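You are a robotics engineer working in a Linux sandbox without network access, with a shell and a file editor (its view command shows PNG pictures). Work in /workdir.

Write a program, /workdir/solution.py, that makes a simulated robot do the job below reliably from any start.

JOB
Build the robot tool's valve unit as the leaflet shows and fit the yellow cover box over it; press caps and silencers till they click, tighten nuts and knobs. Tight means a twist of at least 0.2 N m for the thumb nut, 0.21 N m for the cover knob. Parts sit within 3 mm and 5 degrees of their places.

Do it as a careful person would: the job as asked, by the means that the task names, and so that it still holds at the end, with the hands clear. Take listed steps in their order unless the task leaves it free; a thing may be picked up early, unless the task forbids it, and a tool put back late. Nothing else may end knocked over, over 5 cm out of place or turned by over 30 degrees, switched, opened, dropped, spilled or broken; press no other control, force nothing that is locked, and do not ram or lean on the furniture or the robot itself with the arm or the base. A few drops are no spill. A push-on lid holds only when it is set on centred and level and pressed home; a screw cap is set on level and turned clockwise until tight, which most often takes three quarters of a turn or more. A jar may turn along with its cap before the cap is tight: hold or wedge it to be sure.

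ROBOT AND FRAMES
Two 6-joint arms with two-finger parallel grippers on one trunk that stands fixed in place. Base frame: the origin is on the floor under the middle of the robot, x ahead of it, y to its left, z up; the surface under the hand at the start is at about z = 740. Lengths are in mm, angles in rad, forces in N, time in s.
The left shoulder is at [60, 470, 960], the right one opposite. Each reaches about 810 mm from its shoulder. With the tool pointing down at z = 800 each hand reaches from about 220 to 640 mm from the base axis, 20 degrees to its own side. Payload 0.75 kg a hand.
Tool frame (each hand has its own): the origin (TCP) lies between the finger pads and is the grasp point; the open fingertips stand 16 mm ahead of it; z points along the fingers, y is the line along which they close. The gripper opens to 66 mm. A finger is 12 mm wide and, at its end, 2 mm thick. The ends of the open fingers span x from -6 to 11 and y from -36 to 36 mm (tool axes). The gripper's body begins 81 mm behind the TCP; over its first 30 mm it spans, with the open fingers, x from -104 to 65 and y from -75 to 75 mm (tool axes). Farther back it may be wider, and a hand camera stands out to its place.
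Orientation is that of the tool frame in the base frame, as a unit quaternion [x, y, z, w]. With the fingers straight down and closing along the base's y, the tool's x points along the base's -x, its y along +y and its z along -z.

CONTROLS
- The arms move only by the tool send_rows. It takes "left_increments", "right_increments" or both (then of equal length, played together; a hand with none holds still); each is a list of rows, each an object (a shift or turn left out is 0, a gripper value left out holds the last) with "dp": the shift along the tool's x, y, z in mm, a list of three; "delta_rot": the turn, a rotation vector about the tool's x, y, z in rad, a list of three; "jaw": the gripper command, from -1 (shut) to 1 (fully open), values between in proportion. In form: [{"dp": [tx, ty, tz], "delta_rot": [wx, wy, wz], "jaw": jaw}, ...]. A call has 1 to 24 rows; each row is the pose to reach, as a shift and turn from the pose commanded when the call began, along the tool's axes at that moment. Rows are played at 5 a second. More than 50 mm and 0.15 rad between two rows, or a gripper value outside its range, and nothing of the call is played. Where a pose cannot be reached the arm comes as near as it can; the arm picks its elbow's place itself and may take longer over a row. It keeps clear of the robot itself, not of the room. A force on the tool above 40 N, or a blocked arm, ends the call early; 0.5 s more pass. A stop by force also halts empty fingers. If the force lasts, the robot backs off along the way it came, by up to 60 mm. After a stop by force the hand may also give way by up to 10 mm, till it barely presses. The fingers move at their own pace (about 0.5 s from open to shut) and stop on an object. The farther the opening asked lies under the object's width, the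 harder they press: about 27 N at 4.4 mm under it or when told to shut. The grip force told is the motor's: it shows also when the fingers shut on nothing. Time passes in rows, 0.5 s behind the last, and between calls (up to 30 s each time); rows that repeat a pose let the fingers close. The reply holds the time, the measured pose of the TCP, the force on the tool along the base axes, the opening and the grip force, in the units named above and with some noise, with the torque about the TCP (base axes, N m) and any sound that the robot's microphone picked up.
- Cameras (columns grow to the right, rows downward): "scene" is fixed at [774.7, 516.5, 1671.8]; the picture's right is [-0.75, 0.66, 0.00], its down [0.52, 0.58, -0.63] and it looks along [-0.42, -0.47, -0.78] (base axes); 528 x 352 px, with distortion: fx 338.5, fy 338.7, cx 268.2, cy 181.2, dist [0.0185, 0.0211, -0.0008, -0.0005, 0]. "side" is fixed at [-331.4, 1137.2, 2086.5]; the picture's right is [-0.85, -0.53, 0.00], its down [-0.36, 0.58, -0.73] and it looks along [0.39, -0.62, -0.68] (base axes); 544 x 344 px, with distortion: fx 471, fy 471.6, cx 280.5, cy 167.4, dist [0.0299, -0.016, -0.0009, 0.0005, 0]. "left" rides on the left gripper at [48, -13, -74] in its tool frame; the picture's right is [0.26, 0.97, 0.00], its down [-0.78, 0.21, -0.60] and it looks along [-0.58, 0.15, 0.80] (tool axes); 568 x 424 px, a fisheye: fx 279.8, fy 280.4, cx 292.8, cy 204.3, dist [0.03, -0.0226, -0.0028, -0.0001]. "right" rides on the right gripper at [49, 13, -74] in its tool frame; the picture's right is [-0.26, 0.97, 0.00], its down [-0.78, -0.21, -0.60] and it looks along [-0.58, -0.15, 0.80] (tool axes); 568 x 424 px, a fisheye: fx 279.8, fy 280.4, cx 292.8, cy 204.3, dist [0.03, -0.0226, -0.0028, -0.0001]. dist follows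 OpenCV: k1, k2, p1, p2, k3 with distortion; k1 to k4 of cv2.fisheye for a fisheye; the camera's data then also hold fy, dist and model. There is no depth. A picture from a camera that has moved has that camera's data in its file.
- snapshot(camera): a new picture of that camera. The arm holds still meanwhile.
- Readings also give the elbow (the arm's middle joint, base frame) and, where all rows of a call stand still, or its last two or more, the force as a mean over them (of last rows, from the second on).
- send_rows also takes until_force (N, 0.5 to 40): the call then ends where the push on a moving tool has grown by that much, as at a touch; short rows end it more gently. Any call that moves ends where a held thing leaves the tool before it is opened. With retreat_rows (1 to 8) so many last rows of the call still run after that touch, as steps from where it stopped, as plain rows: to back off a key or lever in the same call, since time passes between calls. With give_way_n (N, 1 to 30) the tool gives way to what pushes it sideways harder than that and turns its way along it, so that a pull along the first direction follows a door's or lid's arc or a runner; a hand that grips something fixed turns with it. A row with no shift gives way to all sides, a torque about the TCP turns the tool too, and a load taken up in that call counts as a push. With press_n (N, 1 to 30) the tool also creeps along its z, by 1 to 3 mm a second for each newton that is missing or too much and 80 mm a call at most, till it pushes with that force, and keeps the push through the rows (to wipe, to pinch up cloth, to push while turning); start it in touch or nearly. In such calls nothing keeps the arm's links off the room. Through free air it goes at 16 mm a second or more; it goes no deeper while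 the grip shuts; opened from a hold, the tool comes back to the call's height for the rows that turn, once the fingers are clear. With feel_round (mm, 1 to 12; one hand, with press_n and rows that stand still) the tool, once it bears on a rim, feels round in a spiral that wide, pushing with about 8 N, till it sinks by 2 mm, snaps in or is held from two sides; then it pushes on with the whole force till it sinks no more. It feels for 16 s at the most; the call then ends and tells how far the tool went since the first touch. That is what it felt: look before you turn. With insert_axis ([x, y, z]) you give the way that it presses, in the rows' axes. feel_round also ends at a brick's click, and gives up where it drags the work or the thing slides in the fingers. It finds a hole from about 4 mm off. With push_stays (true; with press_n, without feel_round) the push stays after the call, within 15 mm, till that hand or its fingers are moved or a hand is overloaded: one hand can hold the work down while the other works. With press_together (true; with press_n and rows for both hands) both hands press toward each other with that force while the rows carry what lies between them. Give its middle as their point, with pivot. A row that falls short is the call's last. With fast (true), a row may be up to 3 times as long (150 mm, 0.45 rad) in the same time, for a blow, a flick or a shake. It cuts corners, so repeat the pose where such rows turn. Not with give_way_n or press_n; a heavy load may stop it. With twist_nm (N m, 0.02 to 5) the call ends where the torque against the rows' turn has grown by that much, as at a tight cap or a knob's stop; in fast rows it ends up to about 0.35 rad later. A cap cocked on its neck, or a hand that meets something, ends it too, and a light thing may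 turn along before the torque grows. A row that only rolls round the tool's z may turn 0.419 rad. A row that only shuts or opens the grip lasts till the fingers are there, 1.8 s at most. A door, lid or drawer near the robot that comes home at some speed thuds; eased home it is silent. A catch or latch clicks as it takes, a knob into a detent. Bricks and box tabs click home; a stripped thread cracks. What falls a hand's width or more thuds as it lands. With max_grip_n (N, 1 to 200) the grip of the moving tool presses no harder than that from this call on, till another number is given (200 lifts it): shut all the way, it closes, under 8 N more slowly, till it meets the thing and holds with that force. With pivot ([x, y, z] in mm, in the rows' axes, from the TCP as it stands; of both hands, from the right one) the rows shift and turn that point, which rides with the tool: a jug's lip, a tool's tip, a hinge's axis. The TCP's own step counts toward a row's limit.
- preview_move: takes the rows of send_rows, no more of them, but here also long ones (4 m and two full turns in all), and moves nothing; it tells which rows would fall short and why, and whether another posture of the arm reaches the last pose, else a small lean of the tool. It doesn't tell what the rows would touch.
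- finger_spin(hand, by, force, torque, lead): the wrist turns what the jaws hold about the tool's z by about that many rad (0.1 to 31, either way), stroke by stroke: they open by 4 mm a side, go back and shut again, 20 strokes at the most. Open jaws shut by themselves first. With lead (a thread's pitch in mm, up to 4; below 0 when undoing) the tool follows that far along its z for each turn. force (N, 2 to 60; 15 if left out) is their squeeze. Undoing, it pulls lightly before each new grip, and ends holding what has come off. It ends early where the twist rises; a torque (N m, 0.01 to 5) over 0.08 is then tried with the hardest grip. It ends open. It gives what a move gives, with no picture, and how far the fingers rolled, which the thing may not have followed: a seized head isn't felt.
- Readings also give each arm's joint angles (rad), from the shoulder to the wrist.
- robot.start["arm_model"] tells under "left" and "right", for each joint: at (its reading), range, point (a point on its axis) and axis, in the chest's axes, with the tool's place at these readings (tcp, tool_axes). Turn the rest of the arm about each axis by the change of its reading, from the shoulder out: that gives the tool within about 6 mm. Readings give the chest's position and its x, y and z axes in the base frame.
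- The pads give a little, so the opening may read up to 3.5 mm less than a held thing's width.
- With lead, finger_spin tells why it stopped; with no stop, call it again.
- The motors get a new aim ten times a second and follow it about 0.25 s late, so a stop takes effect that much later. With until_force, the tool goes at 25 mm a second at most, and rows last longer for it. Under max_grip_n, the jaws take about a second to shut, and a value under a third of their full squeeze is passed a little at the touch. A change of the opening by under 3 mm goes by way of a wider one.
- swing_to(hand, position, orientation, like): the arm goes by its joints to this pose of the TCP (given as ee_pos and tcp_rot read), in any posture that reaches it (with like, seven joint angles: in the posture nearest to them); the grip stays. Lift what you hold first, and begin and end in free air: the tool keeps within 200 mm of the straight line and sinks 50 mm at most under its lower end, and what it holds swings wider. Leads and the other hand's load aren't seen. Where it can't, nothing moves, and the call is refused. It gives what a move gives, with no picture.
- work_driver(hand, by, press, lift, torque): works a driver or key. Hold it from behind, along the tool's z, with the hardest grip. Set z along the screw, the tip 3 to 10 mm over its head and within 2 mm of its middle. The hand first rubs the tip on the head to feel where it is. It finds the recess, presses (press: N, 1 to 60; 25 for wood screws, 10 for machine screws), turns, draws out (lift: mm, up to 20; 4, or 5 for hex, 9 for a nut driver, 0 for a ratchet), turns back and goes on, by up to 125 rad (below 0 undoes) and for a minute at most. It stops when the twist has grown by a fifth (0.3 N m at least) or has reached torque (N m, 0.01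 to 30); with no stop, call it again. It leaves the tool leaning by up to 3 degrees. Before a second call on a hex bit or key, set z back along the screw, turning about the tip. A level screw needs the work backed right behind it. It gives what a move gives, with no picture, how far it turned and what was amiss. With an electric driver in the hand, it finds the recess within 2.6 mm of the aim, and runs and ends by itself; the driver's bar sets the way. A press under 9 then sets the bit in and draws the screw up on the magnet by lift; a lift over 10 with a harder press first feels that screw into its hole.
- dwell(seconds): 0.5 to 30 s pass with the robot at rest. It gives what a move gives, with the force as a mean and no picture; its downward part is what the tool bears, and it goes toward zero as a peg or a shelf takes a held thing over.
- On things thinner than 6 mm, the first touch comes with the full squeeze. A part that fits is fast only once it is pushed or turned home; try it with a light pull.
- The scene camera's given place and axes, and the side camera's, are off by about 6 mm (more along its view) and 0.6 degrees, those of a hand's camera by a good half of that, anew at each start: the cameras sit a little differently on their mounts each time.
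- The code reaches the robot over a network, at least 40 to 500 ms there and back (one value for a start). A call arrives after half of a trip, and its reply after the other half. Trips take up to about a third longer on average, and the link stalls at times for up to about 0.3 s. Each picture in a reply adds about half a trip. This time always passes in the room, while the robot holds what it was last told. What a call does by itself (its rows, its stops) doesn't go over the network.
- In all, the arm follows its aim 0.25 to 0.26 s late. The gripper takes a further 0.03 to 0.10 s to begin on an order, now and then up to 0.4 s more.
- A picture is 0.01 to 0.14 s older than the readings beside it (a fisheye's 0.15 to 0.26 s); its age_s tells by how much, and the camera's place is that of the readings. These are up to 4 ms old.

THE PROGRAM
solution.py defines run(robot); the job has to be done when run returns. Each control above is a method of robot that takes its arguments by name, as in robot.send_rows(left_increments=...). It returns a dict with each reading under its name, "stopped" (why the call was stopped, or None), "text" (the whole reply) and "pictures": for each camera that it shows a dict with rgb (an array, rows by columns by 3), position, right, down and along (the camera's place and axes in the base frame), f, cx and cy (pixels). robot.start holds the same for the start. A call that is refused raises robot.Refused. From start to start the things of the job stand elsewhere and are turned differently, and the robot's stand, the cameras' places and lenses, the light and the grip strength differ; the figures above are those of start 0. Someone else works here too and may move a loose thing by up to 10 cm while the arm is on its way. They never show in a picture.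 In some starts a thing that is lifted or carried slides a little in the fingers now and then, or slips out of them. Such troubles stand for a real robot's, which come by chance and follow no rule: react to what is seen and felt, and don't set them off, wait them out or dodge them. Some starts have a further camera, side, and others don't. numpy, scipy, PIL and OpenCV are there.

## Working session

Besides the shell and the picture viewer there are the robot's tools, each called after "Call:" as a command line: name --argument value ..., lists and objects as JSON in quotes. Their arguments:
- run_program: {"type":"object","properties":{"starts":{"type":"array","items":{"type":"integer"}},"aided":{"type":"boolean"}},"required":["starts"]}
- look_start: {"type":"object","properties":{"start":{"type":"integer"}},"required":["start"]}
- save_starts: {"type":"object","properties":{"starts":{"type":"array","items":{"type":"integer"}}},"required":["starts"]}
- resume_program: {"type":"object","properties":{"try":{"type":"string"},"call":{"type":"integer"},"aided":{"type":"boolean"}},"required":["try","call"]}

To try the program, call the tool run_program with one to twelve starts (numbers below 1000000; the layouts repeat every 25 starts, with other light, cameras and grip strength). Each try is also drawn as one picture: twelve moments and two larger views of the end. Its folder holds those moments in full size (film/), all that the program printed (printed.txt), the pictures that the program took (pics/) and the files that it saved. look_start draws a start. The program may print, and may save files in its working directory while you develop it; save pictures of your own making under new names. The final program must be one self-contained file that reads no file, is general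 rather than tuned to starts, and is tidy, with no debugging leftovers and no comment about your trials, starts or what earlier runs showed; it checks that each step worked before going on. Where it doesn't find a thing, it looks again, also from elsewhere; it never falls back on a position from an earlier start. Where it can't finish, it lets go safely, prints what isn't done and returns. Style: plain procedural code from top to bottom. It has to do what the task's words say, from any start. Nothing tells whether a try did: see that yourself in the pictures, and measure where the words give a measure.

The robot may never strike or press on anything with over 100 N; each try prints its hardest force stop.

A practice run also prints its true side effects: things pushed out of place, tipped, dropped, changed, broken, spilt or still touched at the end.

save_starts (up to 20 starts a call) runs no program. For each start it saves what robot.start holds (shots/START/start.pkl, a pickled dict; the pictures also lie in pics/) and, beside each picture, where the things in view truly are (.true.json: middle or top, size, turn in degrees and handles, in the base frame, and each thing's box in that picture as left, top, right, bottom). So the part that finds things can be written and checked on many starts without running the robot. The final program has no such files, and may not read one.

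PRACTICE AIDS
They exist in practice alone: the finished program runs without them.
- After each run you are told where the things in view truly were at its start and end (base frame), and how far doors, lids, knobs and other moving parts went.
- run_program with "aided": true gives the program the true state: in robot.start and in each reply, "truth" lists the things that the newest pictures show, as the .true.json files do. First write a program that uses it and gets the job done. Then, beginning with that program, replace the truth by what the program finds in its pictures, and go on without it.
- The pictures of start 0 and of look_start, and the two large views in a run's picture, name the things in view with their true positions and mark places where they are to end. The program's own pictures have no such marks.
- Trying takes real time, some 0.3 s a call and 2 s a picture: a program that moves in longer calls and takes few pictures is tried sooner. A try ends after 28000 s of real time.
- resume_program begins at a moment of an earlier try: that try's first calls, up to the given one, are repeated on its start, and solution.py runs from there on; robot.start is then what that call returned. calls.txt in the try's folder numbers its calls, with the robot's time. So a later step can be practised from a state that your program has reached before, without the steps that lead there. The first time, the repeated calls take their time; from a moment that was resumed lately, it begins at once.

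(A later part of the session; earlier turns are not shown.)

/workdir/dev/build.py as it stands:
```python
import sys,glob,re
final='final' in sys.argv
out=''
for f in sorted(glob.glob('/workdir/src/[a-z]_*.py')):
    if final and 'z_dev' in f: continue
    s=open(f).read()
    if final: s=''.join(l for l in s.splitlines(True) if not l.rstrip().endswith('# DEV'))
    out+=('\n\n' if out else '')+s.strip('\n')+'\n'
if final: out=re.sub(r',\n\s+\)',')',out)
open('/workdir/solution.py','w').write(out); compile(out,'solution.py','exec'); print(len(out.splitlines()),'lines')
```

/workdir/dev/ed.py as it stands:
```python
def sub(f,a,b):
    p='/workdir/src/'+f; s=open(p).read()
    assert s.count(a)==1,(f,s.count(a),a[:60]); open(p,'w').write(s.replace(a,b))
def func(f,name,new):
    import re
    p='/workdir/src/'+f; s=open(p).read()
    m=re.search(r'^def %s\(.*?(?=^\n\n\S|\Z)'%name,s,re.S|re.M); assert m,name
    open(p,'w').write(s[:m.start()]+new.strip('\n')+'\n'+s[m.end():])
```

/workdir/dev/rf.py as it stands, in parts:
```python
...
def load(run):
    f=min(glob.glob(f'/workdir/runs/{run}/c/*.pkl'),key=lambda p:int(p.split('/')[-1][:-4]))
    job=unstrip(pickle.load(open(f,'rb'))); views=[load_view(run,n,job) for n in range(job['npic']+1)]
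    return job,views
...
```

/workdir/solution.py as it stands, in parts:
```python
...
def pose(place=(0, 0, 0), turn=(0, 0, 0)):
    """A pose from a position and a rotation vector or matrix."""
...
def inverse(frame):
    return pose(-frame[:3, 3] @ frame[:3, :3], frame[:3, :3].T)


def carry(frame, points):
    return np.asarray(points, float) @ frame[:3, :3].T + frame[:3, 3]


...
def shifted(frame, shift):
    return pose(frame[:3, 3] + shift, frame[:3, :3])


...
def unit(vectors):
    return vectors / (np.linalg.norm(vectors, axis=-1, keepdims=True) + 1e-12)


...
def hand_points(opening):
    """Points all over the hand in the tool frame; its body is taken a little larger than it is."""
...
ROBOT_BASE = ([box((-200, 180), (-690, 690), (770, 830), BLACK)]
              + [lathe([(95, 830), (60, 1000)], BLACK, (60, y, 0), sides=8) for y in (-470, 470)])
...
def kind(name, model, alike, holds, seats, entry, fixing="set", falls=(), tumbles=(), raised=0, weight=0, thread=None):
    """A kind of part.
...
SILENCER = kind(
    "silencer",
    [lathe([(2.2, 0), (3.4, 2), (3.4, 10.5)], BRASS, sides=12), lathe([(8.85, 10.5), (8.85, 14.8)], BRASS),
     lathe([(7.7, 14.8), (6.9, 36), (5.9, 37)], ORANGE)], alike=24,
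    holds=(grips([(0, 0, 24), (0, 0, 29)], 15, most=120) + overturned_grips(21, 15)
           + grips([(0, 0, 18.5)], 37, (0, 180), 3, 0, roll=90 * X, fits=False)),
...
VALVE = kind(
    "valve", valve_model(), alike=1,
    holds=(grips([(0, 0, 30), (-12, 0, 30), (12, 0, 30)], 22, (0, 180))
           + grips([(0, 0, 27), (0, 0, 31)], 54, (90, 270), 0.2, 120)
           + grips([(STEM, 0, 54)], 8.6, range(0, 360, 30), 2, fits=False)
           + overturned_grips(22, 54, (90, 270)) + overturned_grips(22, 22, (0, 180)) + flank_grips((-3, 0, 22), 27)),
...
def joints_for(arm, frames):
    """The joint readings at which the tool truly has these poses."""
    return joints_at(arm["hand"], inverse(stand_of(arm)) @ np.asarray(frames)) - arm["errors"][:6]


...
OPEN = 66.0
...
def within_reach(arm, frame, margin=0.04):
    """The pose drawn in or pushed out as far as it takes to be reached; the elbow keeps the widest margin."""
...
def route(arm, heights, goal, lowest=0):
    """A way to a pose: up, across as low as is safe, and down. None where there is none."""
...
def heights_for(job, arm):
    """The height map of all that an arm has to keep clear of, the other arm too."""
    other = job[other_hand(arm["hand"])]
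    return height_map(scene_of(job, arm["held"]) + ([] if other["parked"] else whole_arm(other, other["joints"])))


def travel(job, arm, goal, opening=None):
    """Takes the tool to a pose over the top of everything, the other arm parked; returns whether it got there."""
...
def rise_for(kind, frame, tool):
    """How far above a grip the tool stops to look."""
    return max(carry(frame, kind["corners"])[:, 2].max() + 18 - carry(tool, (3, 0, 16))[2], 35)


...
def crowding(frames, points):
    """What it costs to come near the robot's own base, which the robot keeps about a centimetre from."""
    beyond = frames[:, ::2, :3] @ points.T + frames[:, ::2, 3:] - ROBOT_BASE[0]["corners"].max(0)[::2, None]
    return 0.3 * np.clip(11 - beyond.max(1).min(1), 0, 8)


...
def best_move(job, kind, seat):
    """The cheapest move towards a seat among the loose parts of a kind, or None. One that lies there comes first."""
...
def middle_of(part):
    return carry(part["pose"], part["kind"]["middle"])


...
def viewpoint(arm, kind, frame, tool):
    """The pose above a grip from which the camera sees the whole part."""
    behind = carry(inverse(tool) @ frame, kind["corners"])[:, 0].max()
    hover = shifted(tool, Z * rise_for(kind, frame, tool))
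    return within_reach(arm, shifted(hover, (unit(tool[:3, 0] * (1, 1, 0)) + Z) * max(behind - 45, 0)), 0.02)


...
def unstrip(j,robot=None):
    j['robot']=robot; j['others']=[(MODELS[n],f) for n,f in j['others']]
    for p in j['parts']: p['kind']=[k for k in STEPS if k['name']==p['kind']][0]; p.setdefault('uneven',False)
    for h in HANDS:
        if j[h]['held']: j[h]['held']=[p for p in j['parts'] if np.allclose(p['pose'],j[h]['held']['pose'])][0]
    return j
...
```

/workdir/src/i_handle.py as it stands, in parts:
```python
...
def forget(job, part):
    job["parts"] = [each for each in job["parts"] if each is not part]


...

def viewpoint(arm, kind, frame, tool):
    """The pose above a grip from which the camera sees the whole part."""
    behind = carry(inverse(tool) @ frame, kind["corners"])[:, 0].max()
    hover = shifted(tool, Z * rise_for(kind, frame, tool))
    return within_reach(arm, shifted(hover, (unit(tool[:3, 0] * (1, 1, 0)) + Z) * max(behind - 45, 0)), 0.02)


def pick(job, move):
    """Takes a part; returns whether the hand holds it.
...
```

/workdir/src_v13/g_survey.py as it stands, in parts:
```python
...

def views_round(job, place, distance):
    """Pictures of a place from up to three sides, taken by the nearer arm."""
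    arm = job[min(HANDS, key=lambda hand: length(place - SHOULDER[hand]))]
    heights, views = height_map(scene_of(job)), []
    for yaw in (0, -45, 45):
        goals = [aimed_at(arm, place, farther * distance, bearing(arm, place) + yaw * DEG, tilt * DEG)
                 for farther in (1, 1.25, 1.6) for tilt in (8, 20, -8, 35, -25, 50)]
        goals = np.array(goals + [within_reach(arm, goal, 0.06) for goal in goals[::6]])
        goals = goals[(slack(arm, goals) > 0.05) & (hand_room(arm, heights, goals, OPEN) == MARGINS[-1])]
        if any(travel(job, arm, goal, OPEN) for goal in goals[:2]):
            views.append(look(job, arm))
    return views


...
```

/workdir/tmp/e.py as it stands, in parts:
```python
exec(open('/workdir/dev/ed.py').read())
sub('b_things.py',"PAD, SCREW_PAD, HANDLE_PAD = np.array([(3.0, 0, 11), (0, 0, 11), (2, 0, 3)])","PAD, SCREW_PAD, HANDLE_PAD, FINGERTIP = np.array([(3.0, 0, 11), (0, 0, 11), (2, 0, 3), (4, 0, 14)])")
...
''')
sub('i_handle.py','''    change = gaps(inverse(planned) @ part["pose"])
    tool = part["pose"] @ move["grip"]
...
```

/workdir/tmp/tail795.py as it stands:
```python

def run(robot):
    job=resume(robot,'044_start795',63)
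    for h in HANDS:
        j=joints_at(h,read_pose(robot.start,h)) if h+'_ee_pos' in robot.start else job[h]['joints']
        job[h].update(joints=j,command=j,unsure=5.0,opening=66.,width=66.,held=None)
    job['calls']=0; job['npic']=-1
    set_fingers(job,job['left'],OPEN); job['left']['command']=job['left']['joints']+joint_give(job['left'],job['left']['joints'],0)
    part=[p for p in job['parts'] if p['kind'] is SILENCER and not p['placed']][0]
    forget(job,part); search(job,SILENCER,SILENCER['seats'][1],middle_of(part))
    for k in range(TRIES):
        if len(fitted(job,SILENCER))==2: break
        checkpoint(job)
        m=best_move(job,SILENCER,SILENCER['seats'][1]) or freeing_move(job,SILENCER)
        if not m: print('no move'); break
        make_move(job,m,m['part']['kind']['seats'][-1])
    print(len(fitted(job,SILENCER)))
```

```bash
cd /workdir; cp tmp/final_v13.py solution.py; cut -c1-300 runs/045_start795/trace.txt; cat > tmp/r.py <<'EOF'
exec(open('/workdir/dev/rf.py').read())
f=sorted(glob.glob('/workdir/runs/045_start795/c/*.pkl'))[0]
job=unstrip(pickle.load(open(f,'rb'))); part=[p for p in job['parts'] if p['kind'] is SILENCER and not p['placed']][0]
print('base',job['others'][0][1][0,3],'fix',job['fixture'][:2,3],middle_of(part)); P=part['pose'].copy(); arm=job['left']
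for dx in (0,-2,-4,2):
    part['pose']=shifted(P,X*dx); m=best_move(job,SILENCER,SILENCER['seats'][1])
    if not m: print(dx,None); continue
    T=part['pose']@m['grip']; V=viewpoint(arm,SILENCER,part['pose'],T)
    def gap(F,o):
        b=carry(F,hand_points(o))[:,::2]-(180+job['others'][0][1][0,3],830); return b.max(1).min()
    print(dx,'cost %.1f'%m['cost'],T[:3,3],'z',T[:3,2],'y',T[:3,1],'j',joints_for(arm,V),'gap',gap(T,round(m['opening'])),gap(V,66),V[:3,3])
EOF
python dev/build.py; python tmp/r.py; cp tmp/final_v13.py solution.py
```

```text
  #1 t=129 l  1 <module>/run/set_fingers [204.5 350.7 988.8] off [-224.6  316.5  147.2] 66.5 deg F [-1.  1. -5.] Tz 0.05 w 66.1 g 0.0   
   LOST silencer [194.74 352.75 758.5 ]
  #2 t=131 l 10 <genexpr>/travel [130.1 394.1 992.4] off [ 2.8 -0.2  1.6] 0.9 deg F [ 3. -3.  5.] Tz 0.02 w 66.1 g 0.0   
  #3 picture 0 left
  #4 t=134 l  9 <genexpr>/travel [ 181.2  362.6 1003.2] off [ 0.1 -0.3 -0.1] 0.3 deg F [-4.  4. -5.] Tz -0.02 w 66.1 g 0.1   
  #5 picture 1 left
  #6 t=138 l 16 <genexpr>/travel [116.8 334.7 989.4] off [-0.9  0.2 -1.4] 0.3 deg F [ 1. -5.  4.] Tz 0.06 w 66.1 g 0.1   
  #7 picture 2 left
   rough [197.31 367.94 758.82] mean 1.9 207.0
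  #8 t=141 l  9 <genexpr>/travel [200.  361.1 884.1] off [-1.  -0.3  0. ] 0.4 deg F [-0. -1.  5.] Tz -0.03 w 66.1 g 0.1   
  #9 picture 3 left
  #10 t=143 l  9 <genexpr>/travel [195.7 361.4 883.7] off [ 0.4  0.8 -0.4] 0.2 deg F [ 4. -5.  0.] Tz 0.09 w 66.1 g 0.1   
  #11 picture 4 left
  #12 t=147 l 16 <genexpr>/travel [205.7 366.2 885.4] off [1.1 0.2 1.3] 0.4 deg F [-2.  2. -2.] Tz -0.04 w 66.1 g 0.1   
  #13 picture 5 left
   close [189.82 368.08 748.55] tilt 95 mean 2.7 share 0.76 False
CHECKPOINT 13 cpu 2 real 98
== plan silencer left cost 28.1 REGRIP w 15 tilt 25>25 [208. 368. 750.] [230. -60. 750.] 24.0 24.0 stroke 0
  #14 t=152 l 10 pick/travel [192.6 368.5 814.6] off [-2.1  0.3 22.5] 0.3 deg F [ 2. -0.  5.] Tz -0.11 w 66.1 g 0.0   left hand out of reach, approached as far as the arm can: row 9 (row 9: the arm would meet the robot's body; short by 21.0 mm and 0.0 rad)
  #15 picture 6 left
   fit silencer 0.75 33 [-0.37  0.42 -0.04 -0.    0.   -0.29] [0.32 0.29 1.15 0.4  0.4  1.68]
   fit silencer 0.75 33 [-0.37  0.42 -0.04 -0.    0.   -0.29] [0.32 0.29 1.15 0.4  0.4  1.68]
   fit silencer 0.75 best
   support 2.34 1179.0
  #16 t=153 l  7 pick/come_down [193.1 369.1 807.5] off [-1.3  0.6 29.5] 0.8 deg F [-0.  0.  4.] Tz -0.1 w 23.7 g 0.1   left hand out of reach, approached as far as the arm can: row 4 (row 4: the arm would meet the robot's body; short by 6.0 mm and 0.0 rad)
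  #17 t=154 l  6 pick/come_down [190.9 370.6 799. ] off [-3.4  2.1 21. ] 0.7 deg F [0. 1. 6.] Tz -0.05 w 23.7 g 0.1   left hand out of reach, approached as far as the arm can: row 4 (row 4: the arm would meet the robot's body; short by 4.0 mm and 0.0 rad)
  #18 t=156 l  6 pick/come_down [192.4 367.6 789.9] off [-2.  -0.9 11.9] 0.5 deg F [ 2. -1.  5.] Tz -0.07 w 23.7 g 0.1   left hand out of reach, approached as far as the arm can: row 5 (row 5: the arm would meet the robot's body; short by 7.0 mm and 0.0 rad)
  #19 t=158 l  5 pick/come_down [189.7 370.8 776.4] off [-4.6  2.3 -1.6] 0.4 deg F [ 2. -0.  5.] Tz -0.09 w 23.7 g 0.0   
  #20 t=159 l  4 pick/come_down [195.4 367.8 777.5] off [ 1.1 -0.7 -0.5] 0.1 deg F [-2.  2.  6.] Tz -0.11 w 23.7 g 0.0   
  #21 t=160 l  3 make_move/pick [195.7 368.1 757.4] off [ 1.3 -0.4  0.4] 0.3 deg F [-4.  2.  6.] Tz -0.11 w 23.7 g 0.0   
  #22 t=161 l  1 ke_move/pick/set_fingers [195.9 367.8 757.2] off [ 1.6 -0.7  0.2] 0.3 deg F [-3.  3.  7.] Tz -0.09 w 16.6 g 23.4   
  #23 t=162 l  3 pick/rise [194.4 368.9 785.9] off [-1.5  1.1 -1.3] 0.3 deg F [  2.  -1. -10.] Tz 0.06 w 16.6 g 23.1   
  #24 t=168 l 24 put/travel [220.2 -66.5 833.6] off [ 0.7 -0.4 49.8] 0.3 deg F [ 0. -1.  3.] Tz -0.04 w 16.6 g 23.4   
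  #25 t=169 l  3 put/travel [218.9 -66.2 786. ] off [-0.5 -0.1  2.2] 0.3 deg F [ 0. -1.  4.] Tz -0.15 w 16.6 g 22.9   
  #26 picture 7 left
   fit silencer 0.27 14 [-0.14 -0.16 -0.11 -0.03  0.05  0.05] [0.61 0.34 0.96 1.15 2.57 1.03]
   fit silencer 0.32 17 [-3.09 -0.03 -0.32  0.13 -2.54 -0.22] [0.92 0.54 2.44 1.89 5.3  1.63]
  #27 t=171 l  6 put/come_down [223.2 -67.7 766.5] off [ 3.8 -1.5  3.7] 0.5 deg F [-6. 13.  6.] Tz -0.19 w 16.6 g 22.7   
  #28 t=172 l  4 put/come_down [222.9 -66.  765.7] off [3.5 0.2 3. ] 0.8 deg F [0. 2. 7.] Tz -0.18 w 16.6 g 22.9   
  #29 t=174 l  4 put/come_down [222.8 -65.9 763.3] off [3.4 0.3 0.6] 0.4 deg F [-5. 14.  7.] Tz -0.09 w 16.6 g 22.4   
  #30 t=175 l  4 put/come_down [220.9 -65.1 762.5] off [ 1.5  1.  -0.2] 0.3 deg F [-3. 11.  7.] Tz -0.06 w 16.6 g 23.7   
  #31 t=177 l  4 put/lower [221.4 -64.8 756.9] off [ 2.   1.3 -0.9] 0.4 deg F [ 4. -7. 12.] Tz -0.15 w 16.6 g 23.1   
  #32 t=178 l  1 put/let_go/set_fingers [221.3 -64.3 755.7] off [ 1.9  1.8 -2. ] 0.3 deg F [ 1.  1. 12.] Tz 0.03 w 23.0 g 0.0   
  #33 t=179 l  3 let_go/rise [221.  -60.5 782.8] off [-0.3  3.8 -8. ] 1.0 deg F [  5. -10.  -8.] Tz 0.11 w 23.8 g 0.0   
2301 lines
base -2.4301239429227954 fix [380.64  -0.98] [189.82 368.08 748.55]
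0 cost 28.1 [194.7  368.11 757.03] z [-0.42 -0.   -0.91] y [-0.01  1.    0.  ] j [-0.47  0.19  2.51 -0.18  0.85 -0.25] gap 2.843473684028311 2.6943892174956545 [194.7  368.11 792.03]
-2 cost 32.6 [192.71 367.41 757.  ] z [-0.42  0.07 -0.9 ] y [-0.01  1.    0.09] j [-0.53  0.2   2.49 -0.12  0.87 -0.39] gap 0.6905810650054889 0.4338879578218098 [192.71 367.41 792.  ]
-4 None
2 cost 28.1 [196.7  368.11 757.03] z [-0.42 -0.   -0.91] y [-0.01  1.    0.  ] j [-0.47  0.19  2.5  -0.18  0.85 -0.25] gap 4.843473684028368 4.694389217495711 [196.7  368.11 792.03]
```

```bash
cd /workdir && python - <<'EOF'
exec(open('dev/ed.py').read())
func('i_handle.py','viewpoint','''
def viewpoint(arm, kind, frame, tool):
    """The pose above a grip from which the camera sees the whole part, with the open hand off the robot's base."""
    behind = carry(inverse(tool) @ frame, kind["corners"])[:, 0].max()
    hover = shifted(tool, Z * rise_for(kind, frame, tool) + (unit(tool[:3, 0] * (1, 1, 0)) + Z) * max(behind - 45, 0))
    hovers = np.array([shifted(hover, (X + Z) * shift) for shift in range(0, 50, 7)])
    return within_reach(arm, hovers[np.argmin(crowding(hovers, hand_points(round(OPEN))))], 0.02)
''')
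sub('g_survey.py','''def views_round(job, place, distance):''','''def behind_base(place, camera):
    """Whether the edge of the robot's own base comes near the line of sight to a place."""
    edge, _, top = ROBOT_BASE[0]["corners"].max(0)
    return np.interp(top, (place[2], camera[2, 3]), (place[0], camera[0, 3])) < edge + 25


def views_round(job, place, distance):''')
sub('g_survey.py','(8, 20, -8, 35, -25, 50)]','(8, 20, -8, 35, -25, 50, -40)]')
sub('g_survey.py','goals[::6]','goals[::7]')
sub('g_survey.py','''        if any(travel(job, arm, goal, OPEN) for goal in goals[:2]):''','''        goals = sorted(goals, key=lambda goal: behind_base(place, goal @ arm["mount"]))
        if any(travel(job, arm, goal, OPEN) for goal in goals[:2]):''')
EOF
python dev/build.py; cat >> tmp/r.py <<'EOF'
S.travel=lambda job,arm,g,o: print('   ',g[:3,3].round(),'cam',(g@arm['mount'])[:3,3].round(),'z',g[:3,2],'route',route(arm,heights_for(job,arm),g) is not None) or True
S.look=lambda *a:None
for pl,d in (((200,351,758),330),((183,405,758),167),((215,-20,750),160),((300,300,750),160)):
    print(pl,d); S.views_round(job,np.array(pl,float),d)
part['pose']=pose((183,403,740))@SILENCER['lying'][1]
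v=[p for p in job['parts'] if p['kind'] is VALVE and p['pose'][0,3]<230][0]; forget(job,v)
m=best_move(job,SILENCER,SILENCER['seats'][1]); print(m and (m['cost'],part['pose']@m['grip']))
EOF
python tmp/r.py; (echo "TRIES=5"; cat tmp/tail795.py) >> solution.py
```

```text
2309 lines
base -2.4301239429227954 fix [380.64  -0.98] [189.82 368.08 748.55]
0 cost 28.1 [194.7  368.11 757.03] z [-0.42 -0.   -0.91] y [-0.01  1.    0.  ] j [-0.45  0.16  2.46 -0.15  0.92 -0.26] gap 2.843473684028311 16.694389217495655 [208.7  368.11 806.03]
-2 cost 32.6 [192.71 367.41 757.  ] z [-0.42  0.07 -0.9 ] y [-0.01  1.    0.09] j [-0.5   0.18  2.44 -0.09  0.95 -0.39] gap 0.6905810650054889 14.43388795782181 [206.71 367.41 806.  ]
-4 None
2 cost 28.1 [196.7  368.11 757.03] z [-0.42 -0.   -0.91] y [-0.01  1.    0.  ] j [-0.44  0.17  2.45 -0.15  0.93 -0.26] gap 4.843473684028368 18.69438921749571 [210.7  368.11 806.03]
(200, 351, 758) 330
    [283. 263. 971.] cam [ 282.  246. 1060.] z [-0.49  0.42 -0.77] route True
    [ 186.  361. 1003.] cam [ 169.  398. 1083.] z [-0.01  0.14 -0.99] route True
    [262. 343. 995.] cam [ 250.  328. 1083.] z [-0.42 -0.03 -0.91] route True
(183, 405, 758) 167
    [232. 379. 822.] cam [235. 362. 911.] z [-0.57  0.3  -0.77] route True
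    [193. 363. 876.] cam [176. 371. 964.] z [-0.12  0.4  -0.91] route True
    [236. 422. 822.] cam [250. 412. 911.] z [-0.61 -0.19 -0.77] route True
(215, -20, 750) 160
    [216. -11. 866.] cam [191. -44. 947.] z [-0.05 -0.13 -0.99] route True
    [248.  -5. 819.] cam [231.   1. 908.] z [-0.38 -0.19 -0.91] route True
    [234. -63. 857.] cam [ 254. -133.  910.] z [-0.15  0.31 -0.94] route True
(300, 300, 750) 160
    [294. 305. 828.] cam [238. 328. 895.] z [ 0.11 -0.08 -0.99] route True
    [300. 308. 828.] cam [276. 363. 895.] z [ 0.02 -0.14 -0.99] route True
    [292. 300. 828.] cam [237. 276. 895.] z [ 0.14  0.02 -0.99] route True
None
```

Call:
resume_program --try "043_start795" --call 74

```text
start 795: the program ran to its end; ended at 255 s after 71 calls; force stops 0; side effects: none; picture: runs/046_start795/film.png
truly, at the start (base frame, mm): air valve middle [329.0, 186.0, 774.0], turned -108.0 degrees; solenoid coil middle [484.0, 511.0, 752.0], turned 179.0 degrees; air valve middle [211.0, 417.0, 774.0], turned 90.0 degrees; solenoid coil middle [232.0, 13.0, 752.0], turned 128.0 degrees; air valve middle [385.0, 470.0, 774.0], turned 16.0 degrees; solenoid coil middle [547.0, 106.0, 752.0], turned -102.0 degrees; blanking block middle [567.0, 227.0, 758.0], turned 78.0 degrees; clamp bar middle [240.0, 260.0, 756.0], turned -90.0 degrees; yellow cover middle [482.0, -362.0, 815.0], turned 2.0 degrees; coil cap middle [310.0, 314.0, 746.0], turned -133.0 degrees; coil cap middle [344.0, 262.0, 746.0], turned 10.0 degrees; coil cap middle [315.0, 381.0, 746.0], turned -69.0 degrees; thumb nut middle [240.0, -197.0, 747.0], turned -92.0 degrees; exhaust silencer middle [197.0, 353.0, 759.0], turned 27.0 degrees; cover knob middle [538.0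, -15.0, 749.0], turned 5.0 degrees; thumb nut middle [536.0, -133.0, 747.0], turned -23.0 degrees
truly, at the end (base frame, mm): air valve middle [329.0, 186.0, 774.0], turned -108.0 degrees; solenoid coil middle [484.0, 511.0, 752.0], turned 179.0 degrees; air valve middle [211.0, 417.0, 774.0], turned 90.0 degrees; solenoid coil middle [232.0, 13.0, 752.0], turned 128.0 degrees; air valve middle [385.0, 470.0, 774.0], turned 16.0 degrees; solenoid coil middle [547.0, 106.0, 752.0], turned -102.0 degrees; blanking block middle [567.0, 227.0, 758.0], turned 78.0 degrees; clamp bar middle [240.0, 260.0, 756.0], turned -90.0 degrees; yellow cover middle [482.0, -362.0, 815.0], turned 2.0 degrees; coil cap middle [310.0, 314.0, 746.0], turned -133.0 degrees; coil cap middle [344.0, 262.0, 746.0], turned 10.0 degrees; coil cap middle [315.0, 381.0, 746.0], turned -69.0 degrees; thumb nut middle [240.0, -197.0, 747.0], turned -92.0 degrees; exhaust silencer middle [433.0, -32.0, 797.0], turned -128.0 degrees; cover knob middle [538.0, -15.0, 749.0], turned 5.0 degrees; thumb nut middle [536.0, -133.0, 747.0], turned -23.0 degrees
2
```

```bash
cd /workdir; grep -v "^   fit" runs/046_start795/trace.txt | cut -c1-250 | head -110
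```

```text
  #1 t=129 l  1 <module>/run/set_fingers [204.5 350.7 988.8] off [-224.6  316.5  147.2] 66.5 deg F [-1.  1. -5.] Tz 0.05 w 66.1 g 0.0   
   LOST silencer [194.74 352.75 758.5 ]
  #2 t=131 l  9 <genexpr>/travel [280.2 263.6 974.6] off [ 3.1 -0.4  2.7] 0.6 deg F [-8.  6. -1.] Tz 0.04 w 66.1 g 0.0   
  #3 picture 0 left
  #4 t=134 l 10 <genexpr>/travel [ 180.   362.8 1003.1] off [-1.1 -0.1 -0.2] 0.4 deg F [ 4. -5.  3.] Tz 0.06 w 66.1 g 0.1   
  #5 picture 1 left
  #6 t=138 l 16 <genexpr>/travel [255.6 343.4 994.9] off [-0.9 -0.7 -1. ] 0.3 deg F [-8.  3. -3.] Tz -0.01 w 66.1 g 0.1   
  #7 picture 2 left
   rough [190.18 368.2  748.86] mean 1.9 855.0
  #8 t=141 l  9 <genexpr>/travel [233.5 334.6 813.8] off [-0.8  0.4  0.5] 0.5 deg F [ 1. -1.  4.] Tz 0.12 w 66.1 g 0.1   
  #9 picture 3 left
  #10 t=144 l 14 <genexpr>/travel [188.3 361.5 874.2] off [0.3 0.6 0.1] 0.3 deg F [ 5. -8. -0.] Tz 0.01 w 66.1 g 0.1   
  #11 picture 4 left
  #12 t=149 l 20 <genexpr>/travel [244.4 376.1 812.5] off [-1.   0.8 -0.7] 0.5 deg F [ 1. -0.  4.] Tz -0.1 w 66.1 g 0.1   
  #13 picture 5 left
   close [189.63 368.35 748.55] tilt 95 mean 1.9 share 0.91 False
CHECKPOINT 13 cpu 2 real 16
== plan silencer left cost 28.1 REGRIP w 15 tilt 25>25 [208. 369. 750.] [230. -60. 750.] 24.0 24.0 stroke 0
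  #14 t=154 l 12 pick/travel [208.7 368.8 806. ] off [ 0.2  0.3 -0. ] 0.3 deg F [2. 0. 5.] Tz -0.11 w 66.1 g 0.0   
  #15 picture 6 left
   support 2.15 1467.0
  #16 t=156 l  7 pick/come_down [194.2 368.9 777.9] off [-0.2  0.3 -0.3] 0.2 deg F [2. 0. 4.] Tz -0.1 w 23.7 g 0.1   
  #17 t=157 l  3 make_move/pick [197.2 367.4 757.4] off [ 2.7 -1.2  0.2] 0.3 deg F [-4.  2.  6.] Tz -0.1 w 23.7 g 0.1   
  #18 t=158 l  1 make_move/pick [193.5 368.7 757.2] off [-0.9  0.1  0. ] 0.3 deg F [ 6. -4. -8.] Tz 0.0 w 23.7 g 0.1   
  #19 t=159 l  1 ke_move/pick/set_fingers [193.7 368.8 757.3] off [-0.7  0.2  0.1] 0.2 deg F [ 5. -2. -3.] Tz 0.03 w 16.9 g 22.8   
  #20 t=160 l  3 pick/rise [191.9 369.4 786.1] off [-1.8  0.6 -1.2] 0.5 deg F [ 1. -1. -9.] Tz 0.09 w 16.9 g 22.7   
  #21 t=166 l 24 put/travel [215.9 -68.5 835.5] off [-1.6 -1.3 52.2] 0.6 deg F [ 0. -1.  4.] Tz -0.11 w 16.1 g 23.0   
  #22 t=167 l  3 put/travel [215.6 -68.1 785.4] off [-1.9 -0.8  2. ] 0.7 deg F [-0.  0.  3.] Tz -0.1 w 16.1 g 22.8   
  #23 picture 7 left
  #24 t=169 l  6 put/come_down [223.1 -67.9 765.7] off [ 5.6 -0.7  3.3] 0.5 deg F [-5. 12.  4.] Tz -0.09 w 16.1 g 22.2   
  #25 t=170 l  4 put/come_down [221.1 -66.1 765.4] off [3.6 1.1 3. ] 0.6 deg F [-3.  8.  8.] Tz -0.16 w 16.1 g 23.3   
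  #26 t=172 l  4 put/come_down [220.9 -67.5 765.6] off [ 3.4 -0.2  3.2] 0.2 deg F [-4. 12.  6.] Tz -0.14 w 16.1 g 22.8   
  #27 t=173 l  4 put/come_down [219.2 -66.4 765.1] off [1.7 0.8 2.7] 0.3 deg F [-2.  3.  8.] Tz -0.15 w 15.5 g 23.1   
  #28 t=174 l  4 put/come_down [220.1 -68.3 765.1] off [ 2.6 -1.   2.8] 0.7 deg F [-1.  5.  7.] Tz -0.05 w 15.5 g 22.6   
  #29 t=176 l  5 put/lower [224.1 -65.4 756.5] off [ 6.6  1.8 -0.9] 0.7 deg F [ 2. -3. 10.] Tz 0.06 w 15.4 g 23.5   
  #30 t=177 l  1 put/let_go/set_fingers [223.5 -64.3 755.8] off [ 6.   2.9 -1.6] 0.6 deg F [-4. 11. 13.] Tz 0.16 w 23.9 g 0.0   
  #31 t=178 l  3 let_go/rise [222.2 -59.9 781.9] off [-1.3  4.5 -8.9] 1.6 deg F [ 1. -3. -7.] Tz 0.11 w 23.9 g 0.0   
CHECKPOINT 31 cpu 4 real 39
== plan silencer right cost 17.7 REGRIP w 15 tilt 25>25 [230. -60. 750.] [ 400. -200.  750.] 24.0 31.0 stroke 0
  #32 t=185 l 24 travel/travel [ 357.3  422.3 1002.7] off [ 67.3 -77.7  -7.3] 6.8 deg F [ 9. -2.  1.] Tz 0.06 w 23.9 g 0.0   
  #33 t=186 l  6 travel/travel [ 289.5  499.1 1009.6] off [-0.5 -0.9 -0.4] 0.5 deg F [9. 0. 1.] Tz 0.01 w 23.9 g 0.0   
  #34 t=192 r 24 pick/travel [227.3 -66.7 819.7] off [ 2.1  0.1 20.4] 0.6 deg F [1. 2. 4.] Tz 0.1 w 66.0 g 0.1   
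  #35 t=193 r  2 pick/travel [228.1 -66.7 799.9] off [2.8 0.1 0.6] 0.7 deg F [2. 2. 5.] Tz 0.12 w 66.0 g 0.0   
  #36 picture 8 right
   support 3.12 2007.0
  #37 t=195 r  6 pick/come_down [226.4 -63.8 779.2] off [ 1.1 -1.9  0.9] 0.2 deg F [1. 2. 4.] Tz 0.09 w 24.3 g 0.0   
  #38 t=196 r  4 pick/come_down [227.2 -59.6 779.8] off [2.  2.3 1.5] 0.8 deg F [-3. -6.  3.] Tz 0.01 w 24.3 g 0.0   
  #39 t=198 r  4 pick/come_down [224.7 -64.6 776.6] off [-0.5 -2.7 -1.7] 0.5 deg F [-2. -5.  3.] Tz -0.04 w 24.3 g 0.1   
  #40 t=199 r  4 pick/come_down [225.6 -59.9 779.5] off [0.3 2.  1.1] 0.1 deg F [-4. -9.  4.] Tz 0.03 w 24.3 g 0.1   
  #41 t=200 r  4 pick/come_down [225.8 -62.6 777.7] off [ 0.5 -0.7 -0.6] 0.2 deg F [-3. -5.  4.] Tz -0.01 w 24.3 g 0.1   
  #42 t=202 r  3 make_move/pick [226.6 -61.5 758.3] off [1.4 0.4 1. ] 0.4 deg F [ -5. -11.   5.] Tz 0.11 w 24.3 g 0.0   
  #43 t=202 r  1 ke_move/pick/set_fingers [227.1 -60.4 758.5] off [1.8 1.5 1.2] 0.4 deg F [ -6. -12.   4.] Tz 0.04 w 16.4 g 23.2   
  #44 t=204 r  3 pick/rise [227.8 -61.2 787.6] off [ 0.7 -0.8 -0.9] 0.4 deg F [ 4. 10. -8.] Tz -0.06 w 16.4 g 23.0   
  #45 t=209 r 24 put/travel [ 385.4 -166.2  841.7] off [-26.8  33.8  57.4] 41.9 deg F [ 8. 11. -5.] Tz -0.16 w 16.4 g 23.2   
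  #46 t=212 r 12 put/travel [ 413.8 -200.5  786.4] off [ 1.6 -0.5  2.1] 0.5 deg F [-0.  1.  3.] Tz -0.1 w 16.4 g 22.5   
  #47 picture 9 right
  #48 t=214 r  6 put/come_down [ 416.2 -198.3  766.1] off [3.4 2.  2.9] 0.5 deg F [-2. -1.  4.] Tz -0.22 w 16.4 g 22.9   
  #49 t=215 r  4 put/come_down [ 410.2 -202.4  760.7] off [-2.6 -2.1 -2.6] 0.7 deg F [-4. -5.  3.] Tz -0.1 w 16.4 g 23.2   
  #50 t=217 r  4 put/come_down [ 412.8 -199.   762.8] off [ 0.   1.4 -0.5] 0.4 deg F [-4. -4.  4.] Tz -0.12 w 16.4 g 22.8   
  #51 t=218 r  4 put/lower [ 411.4 -199.2  758.4] off [-1.4  1.1  0.1] 0.2 deg F [ 0. -1.  9.] Tz 0.19 w 16.4 g 23.0   
  #52 t=219 r  1 put/let_go/set_fingers [ 409.6 -201.4  755.4] off [-3.1 -1.1 -2.9] 0.5 deg F [1. 3. 6.] Tz -0.07 w 31.7 g 0.3   
  #53 t=220 r  3 let_go/rise [ 407.9 -203.6  787.9] off [-1.7 -2.2 -2.4] 0.8 deg F [ 3.  2. -7.] Tz -0.11 w 31.4 g 0.0   
CHECKPOINT 53 cpu 5 real 73
== plan silencer right cost 9.0 final w 15 tilt 40>55 [ 400. -200.  750.] [431. -33. 778.] 31.0 25.0 stroke 0
  #54 t=226 r 24 pick/travel [ 432.8 -208.6  829.7] off [-0.5 -8.6 39.8] 67.6 deg F [-12.  -9.   1.] Tz 0.04 w 65.7 g 0.1   
  #55 t=231 r 19 pick/travel [ 432.6 -202.   787.7] off [-0.7 -2.  -2.2] 0.4 deg F [-15.  -9.   3.] Tz 0.05 w 65.7 g 0.0   
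  #56 picture 10 right
   support 3.10 2412.0
  #57 t=233 r  5 pick/come_down [ 430.5 -197.4  777.6] off [-1.   1.5  1.5] 0.4 deg F [-10.  -5.   4.] Tz 0.04 w 30.8 g 0.0   
  #58 t=234 r  4 pick/come_down [ 431.5 -200.2  774.7] off [ 0.  -1.3 -1.3] 0.4 deg F [-15.  -8.   4.] Tz 0.0 w 30.8 g 0.1   
  #59 t=235 r  3 make_move/pick [ 430.4 -198.2  754.1] off [-1.1  0.7 -0.9] 0.1 deg F [-15.  -9.   6.] Tz 0.13 w 30.8 g 0.0   
  #60 t=236 r  1 ke_move/pick/set_fingers [ 430.7 -197.3  753.9] off [-0.7  1.6 -1.2] 0.1 deg F [-16.  -9.   5.] Tz 0.06 w 15.3 g 23.0   
  #61 t=237 r  3 pick/rise [ 429.2 -196.9  781.1] off [-1.5  0.4 -2.8] 0.8 deg F [18. 10. -9.] Tz -0.02 w 14.5 g 22.9   
  #62 t=243 r 24 put/travel [434.9 -74.9 947.9] off [  9.4 -45.1 105.1] 17.6 deg F [-2. -4.  0.] Tz -0.25 w 14.6 g 23.2   
  #63 t=246 r 11 put/travel [424.1 -29.3 841.7] off [-1.4  0.5 -1.1] 0.3 deg F [ -5. -11.   4.] Tz -0.3 w 14.6 g 22.8   
  #64 t=247 r  2 put/seat_part [426.4 -30.  833.2] off [ 0.9 -0.1  2.4] 0.0 deg F [-2. -6.  3.] Tz -0.3 w 14.6 g 23.0   
  #65 picture 11 right
   fixture 0.99 203 [ 0.41 -0.2  -0.1   0.01 -0.01 -0.05] [0.27 0.25 0.26 0.12 0.12 0.13]
  #66 t=248 r  4 seat_part/come_down [428.5 -27.7 829.6] off [2.4 2.  4.9] 1.1 deg F [-2. -6.  5.] Tz -0.31 w 14.6 g 22.7   
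  #67 t=250 r  4 seat_part/come_down [426.3 -29.6 826.1] off [0.1 0.1 1.4] 0.5 deg F [ -7. -17.   5.] Tz -0.23 w 14.6 g 23.0   
  #68 t=252 r  7 push_in/lower [425.8 -29.2 810.9] off [-0.4  0.6 -1.3] 0.2 deg F [1. 6. 6.] Tz -0.27 w 14.6 g 23.0   heard: snap
   left [-0.36  0.57 -1.32]
  #69 t=253 r  1 seat_part/push_in [425.8 -29.1 810.8] off [ 0.   0.1 -0.1] 0.2 deg F [0. 1. 9.] Tz -0.17 w 14.6 g 23.0   
  #70 t=254 r  1 put/let_go/set_fingers [423.8 -29.9 804.4] off [-2.  -0.7 -6.5] 0.8 deg F [-0.  1.  4.] Tz -0.19 w 25.3 g 0.1   
  #71 t=255 r  3 let_go/rise [423.5 -30.6 837.6] off [-0.3 -0.8 -1.8] 0.2 deg F [ 9. 21. -7.] Tz 0.27 w 25.3 g 0.0   
```

```bash
cd /workdir && python dev/build.py final && rm -rf src_v14 && cp -r src src_v14 && cp solution.py tmp/final_v14.py && awk 'length>120 {print FNR": "$0}' solution.py; grep -n -i "DEV\b\|say(\|trace_\|open(\|pickle\|resume" solution.py; diff tmp/final_v13.py solution.py
```

```text
2198 lines
1357a1358,1363
> def behind_base(place, camera):
>     """Whether the edge of the robot's own base comes near the line of sight to a place."""
>     edge, _, top = ROBOT_BASE[0]["corners"].max(0)
>     return np.interp(top, (place[2], camera[2, 3]), (place[0], camera[0, 3])) < edge + 25
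> 
> 
1364,1365c1370,1371
<                  for farther in (1, 1.25, 1.6) for tilt in (8, 20, -8, 35, -25, 50)]
<         goals = np.array(goals + [within_reach(arm, goal, 0.06) for goal in goals[::6]])
---
>                  for farther in (1, 1.25, 1.6) for tilt in (8, 20, -8, 35, -25, 50, -40)]
>         goals = np.array(goals + [within_reach(arm, goal, 0.06) for goal in goals[::7]])
1366a1373
>         goals = sorted(goals, key=lambda goal: behind_base(place, goal @ arm["mount"]))
1789c1796
<     """The pose above a grip from which the camera sees the whole part."""
---
>     """The pose above a grip from which the camera sees the whole part, with the open hand off the robot's base."""
1791,1792c1798,1800
<     hover = shifted(tool, Z * rise_for(kind, frame, tool))
<     return within_reach(arm, shifted(hover, (unit(tool[:3, 0] * (1, 1, 0)) + Z) * max(behind - 45, 0)), 0.02)
---
>     hover = shifted(tool, Z * rise_for(kind, frame, tool) + (unit(tool[:3, 0] * (1, 1, 0)) + Z) * max(behind - 45, 0))
>     hovers = np.array([shifted(hover, (X + Z) * shift) for shift in range(0, 50, 7)])
>     return within_reach(arm, hovers[np.argmin(crowding(hovers, hand_points(round(OPEN))))], 0.02)
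1896a1905
> ROLLING = (5.5, 3.3)  # mm a rad by which the hand strays where its fingers roll, before and after the first stop
1907c1916
< def stroke(job, arm, start, axis, angle):
---
> def stroke(job, arm, start, axis, angle, rolling=ROLLING[0]):
1918c1927
<     return angles[reached], twisted or rolled > 3.3 * max(angle, 1) or arm["width"] < width - 2.5
---
>     return angles[reached], twisted or rolled > rolling * max(angle, 1) or arm["width"] < width - 2.5
1963c1972,1973
<         part["angle"], withstood = stroke(job, arm, start, axis, min(move["stroke"], max(loose, LAST_STROKES[stops])))
---
>         angle = min(move["stroke"], max(loose, LAST_STROKES[stops]))
>         part["angle"], withstood = stroke(job, arm, start, axis, angle, ROLLING[stops])
```

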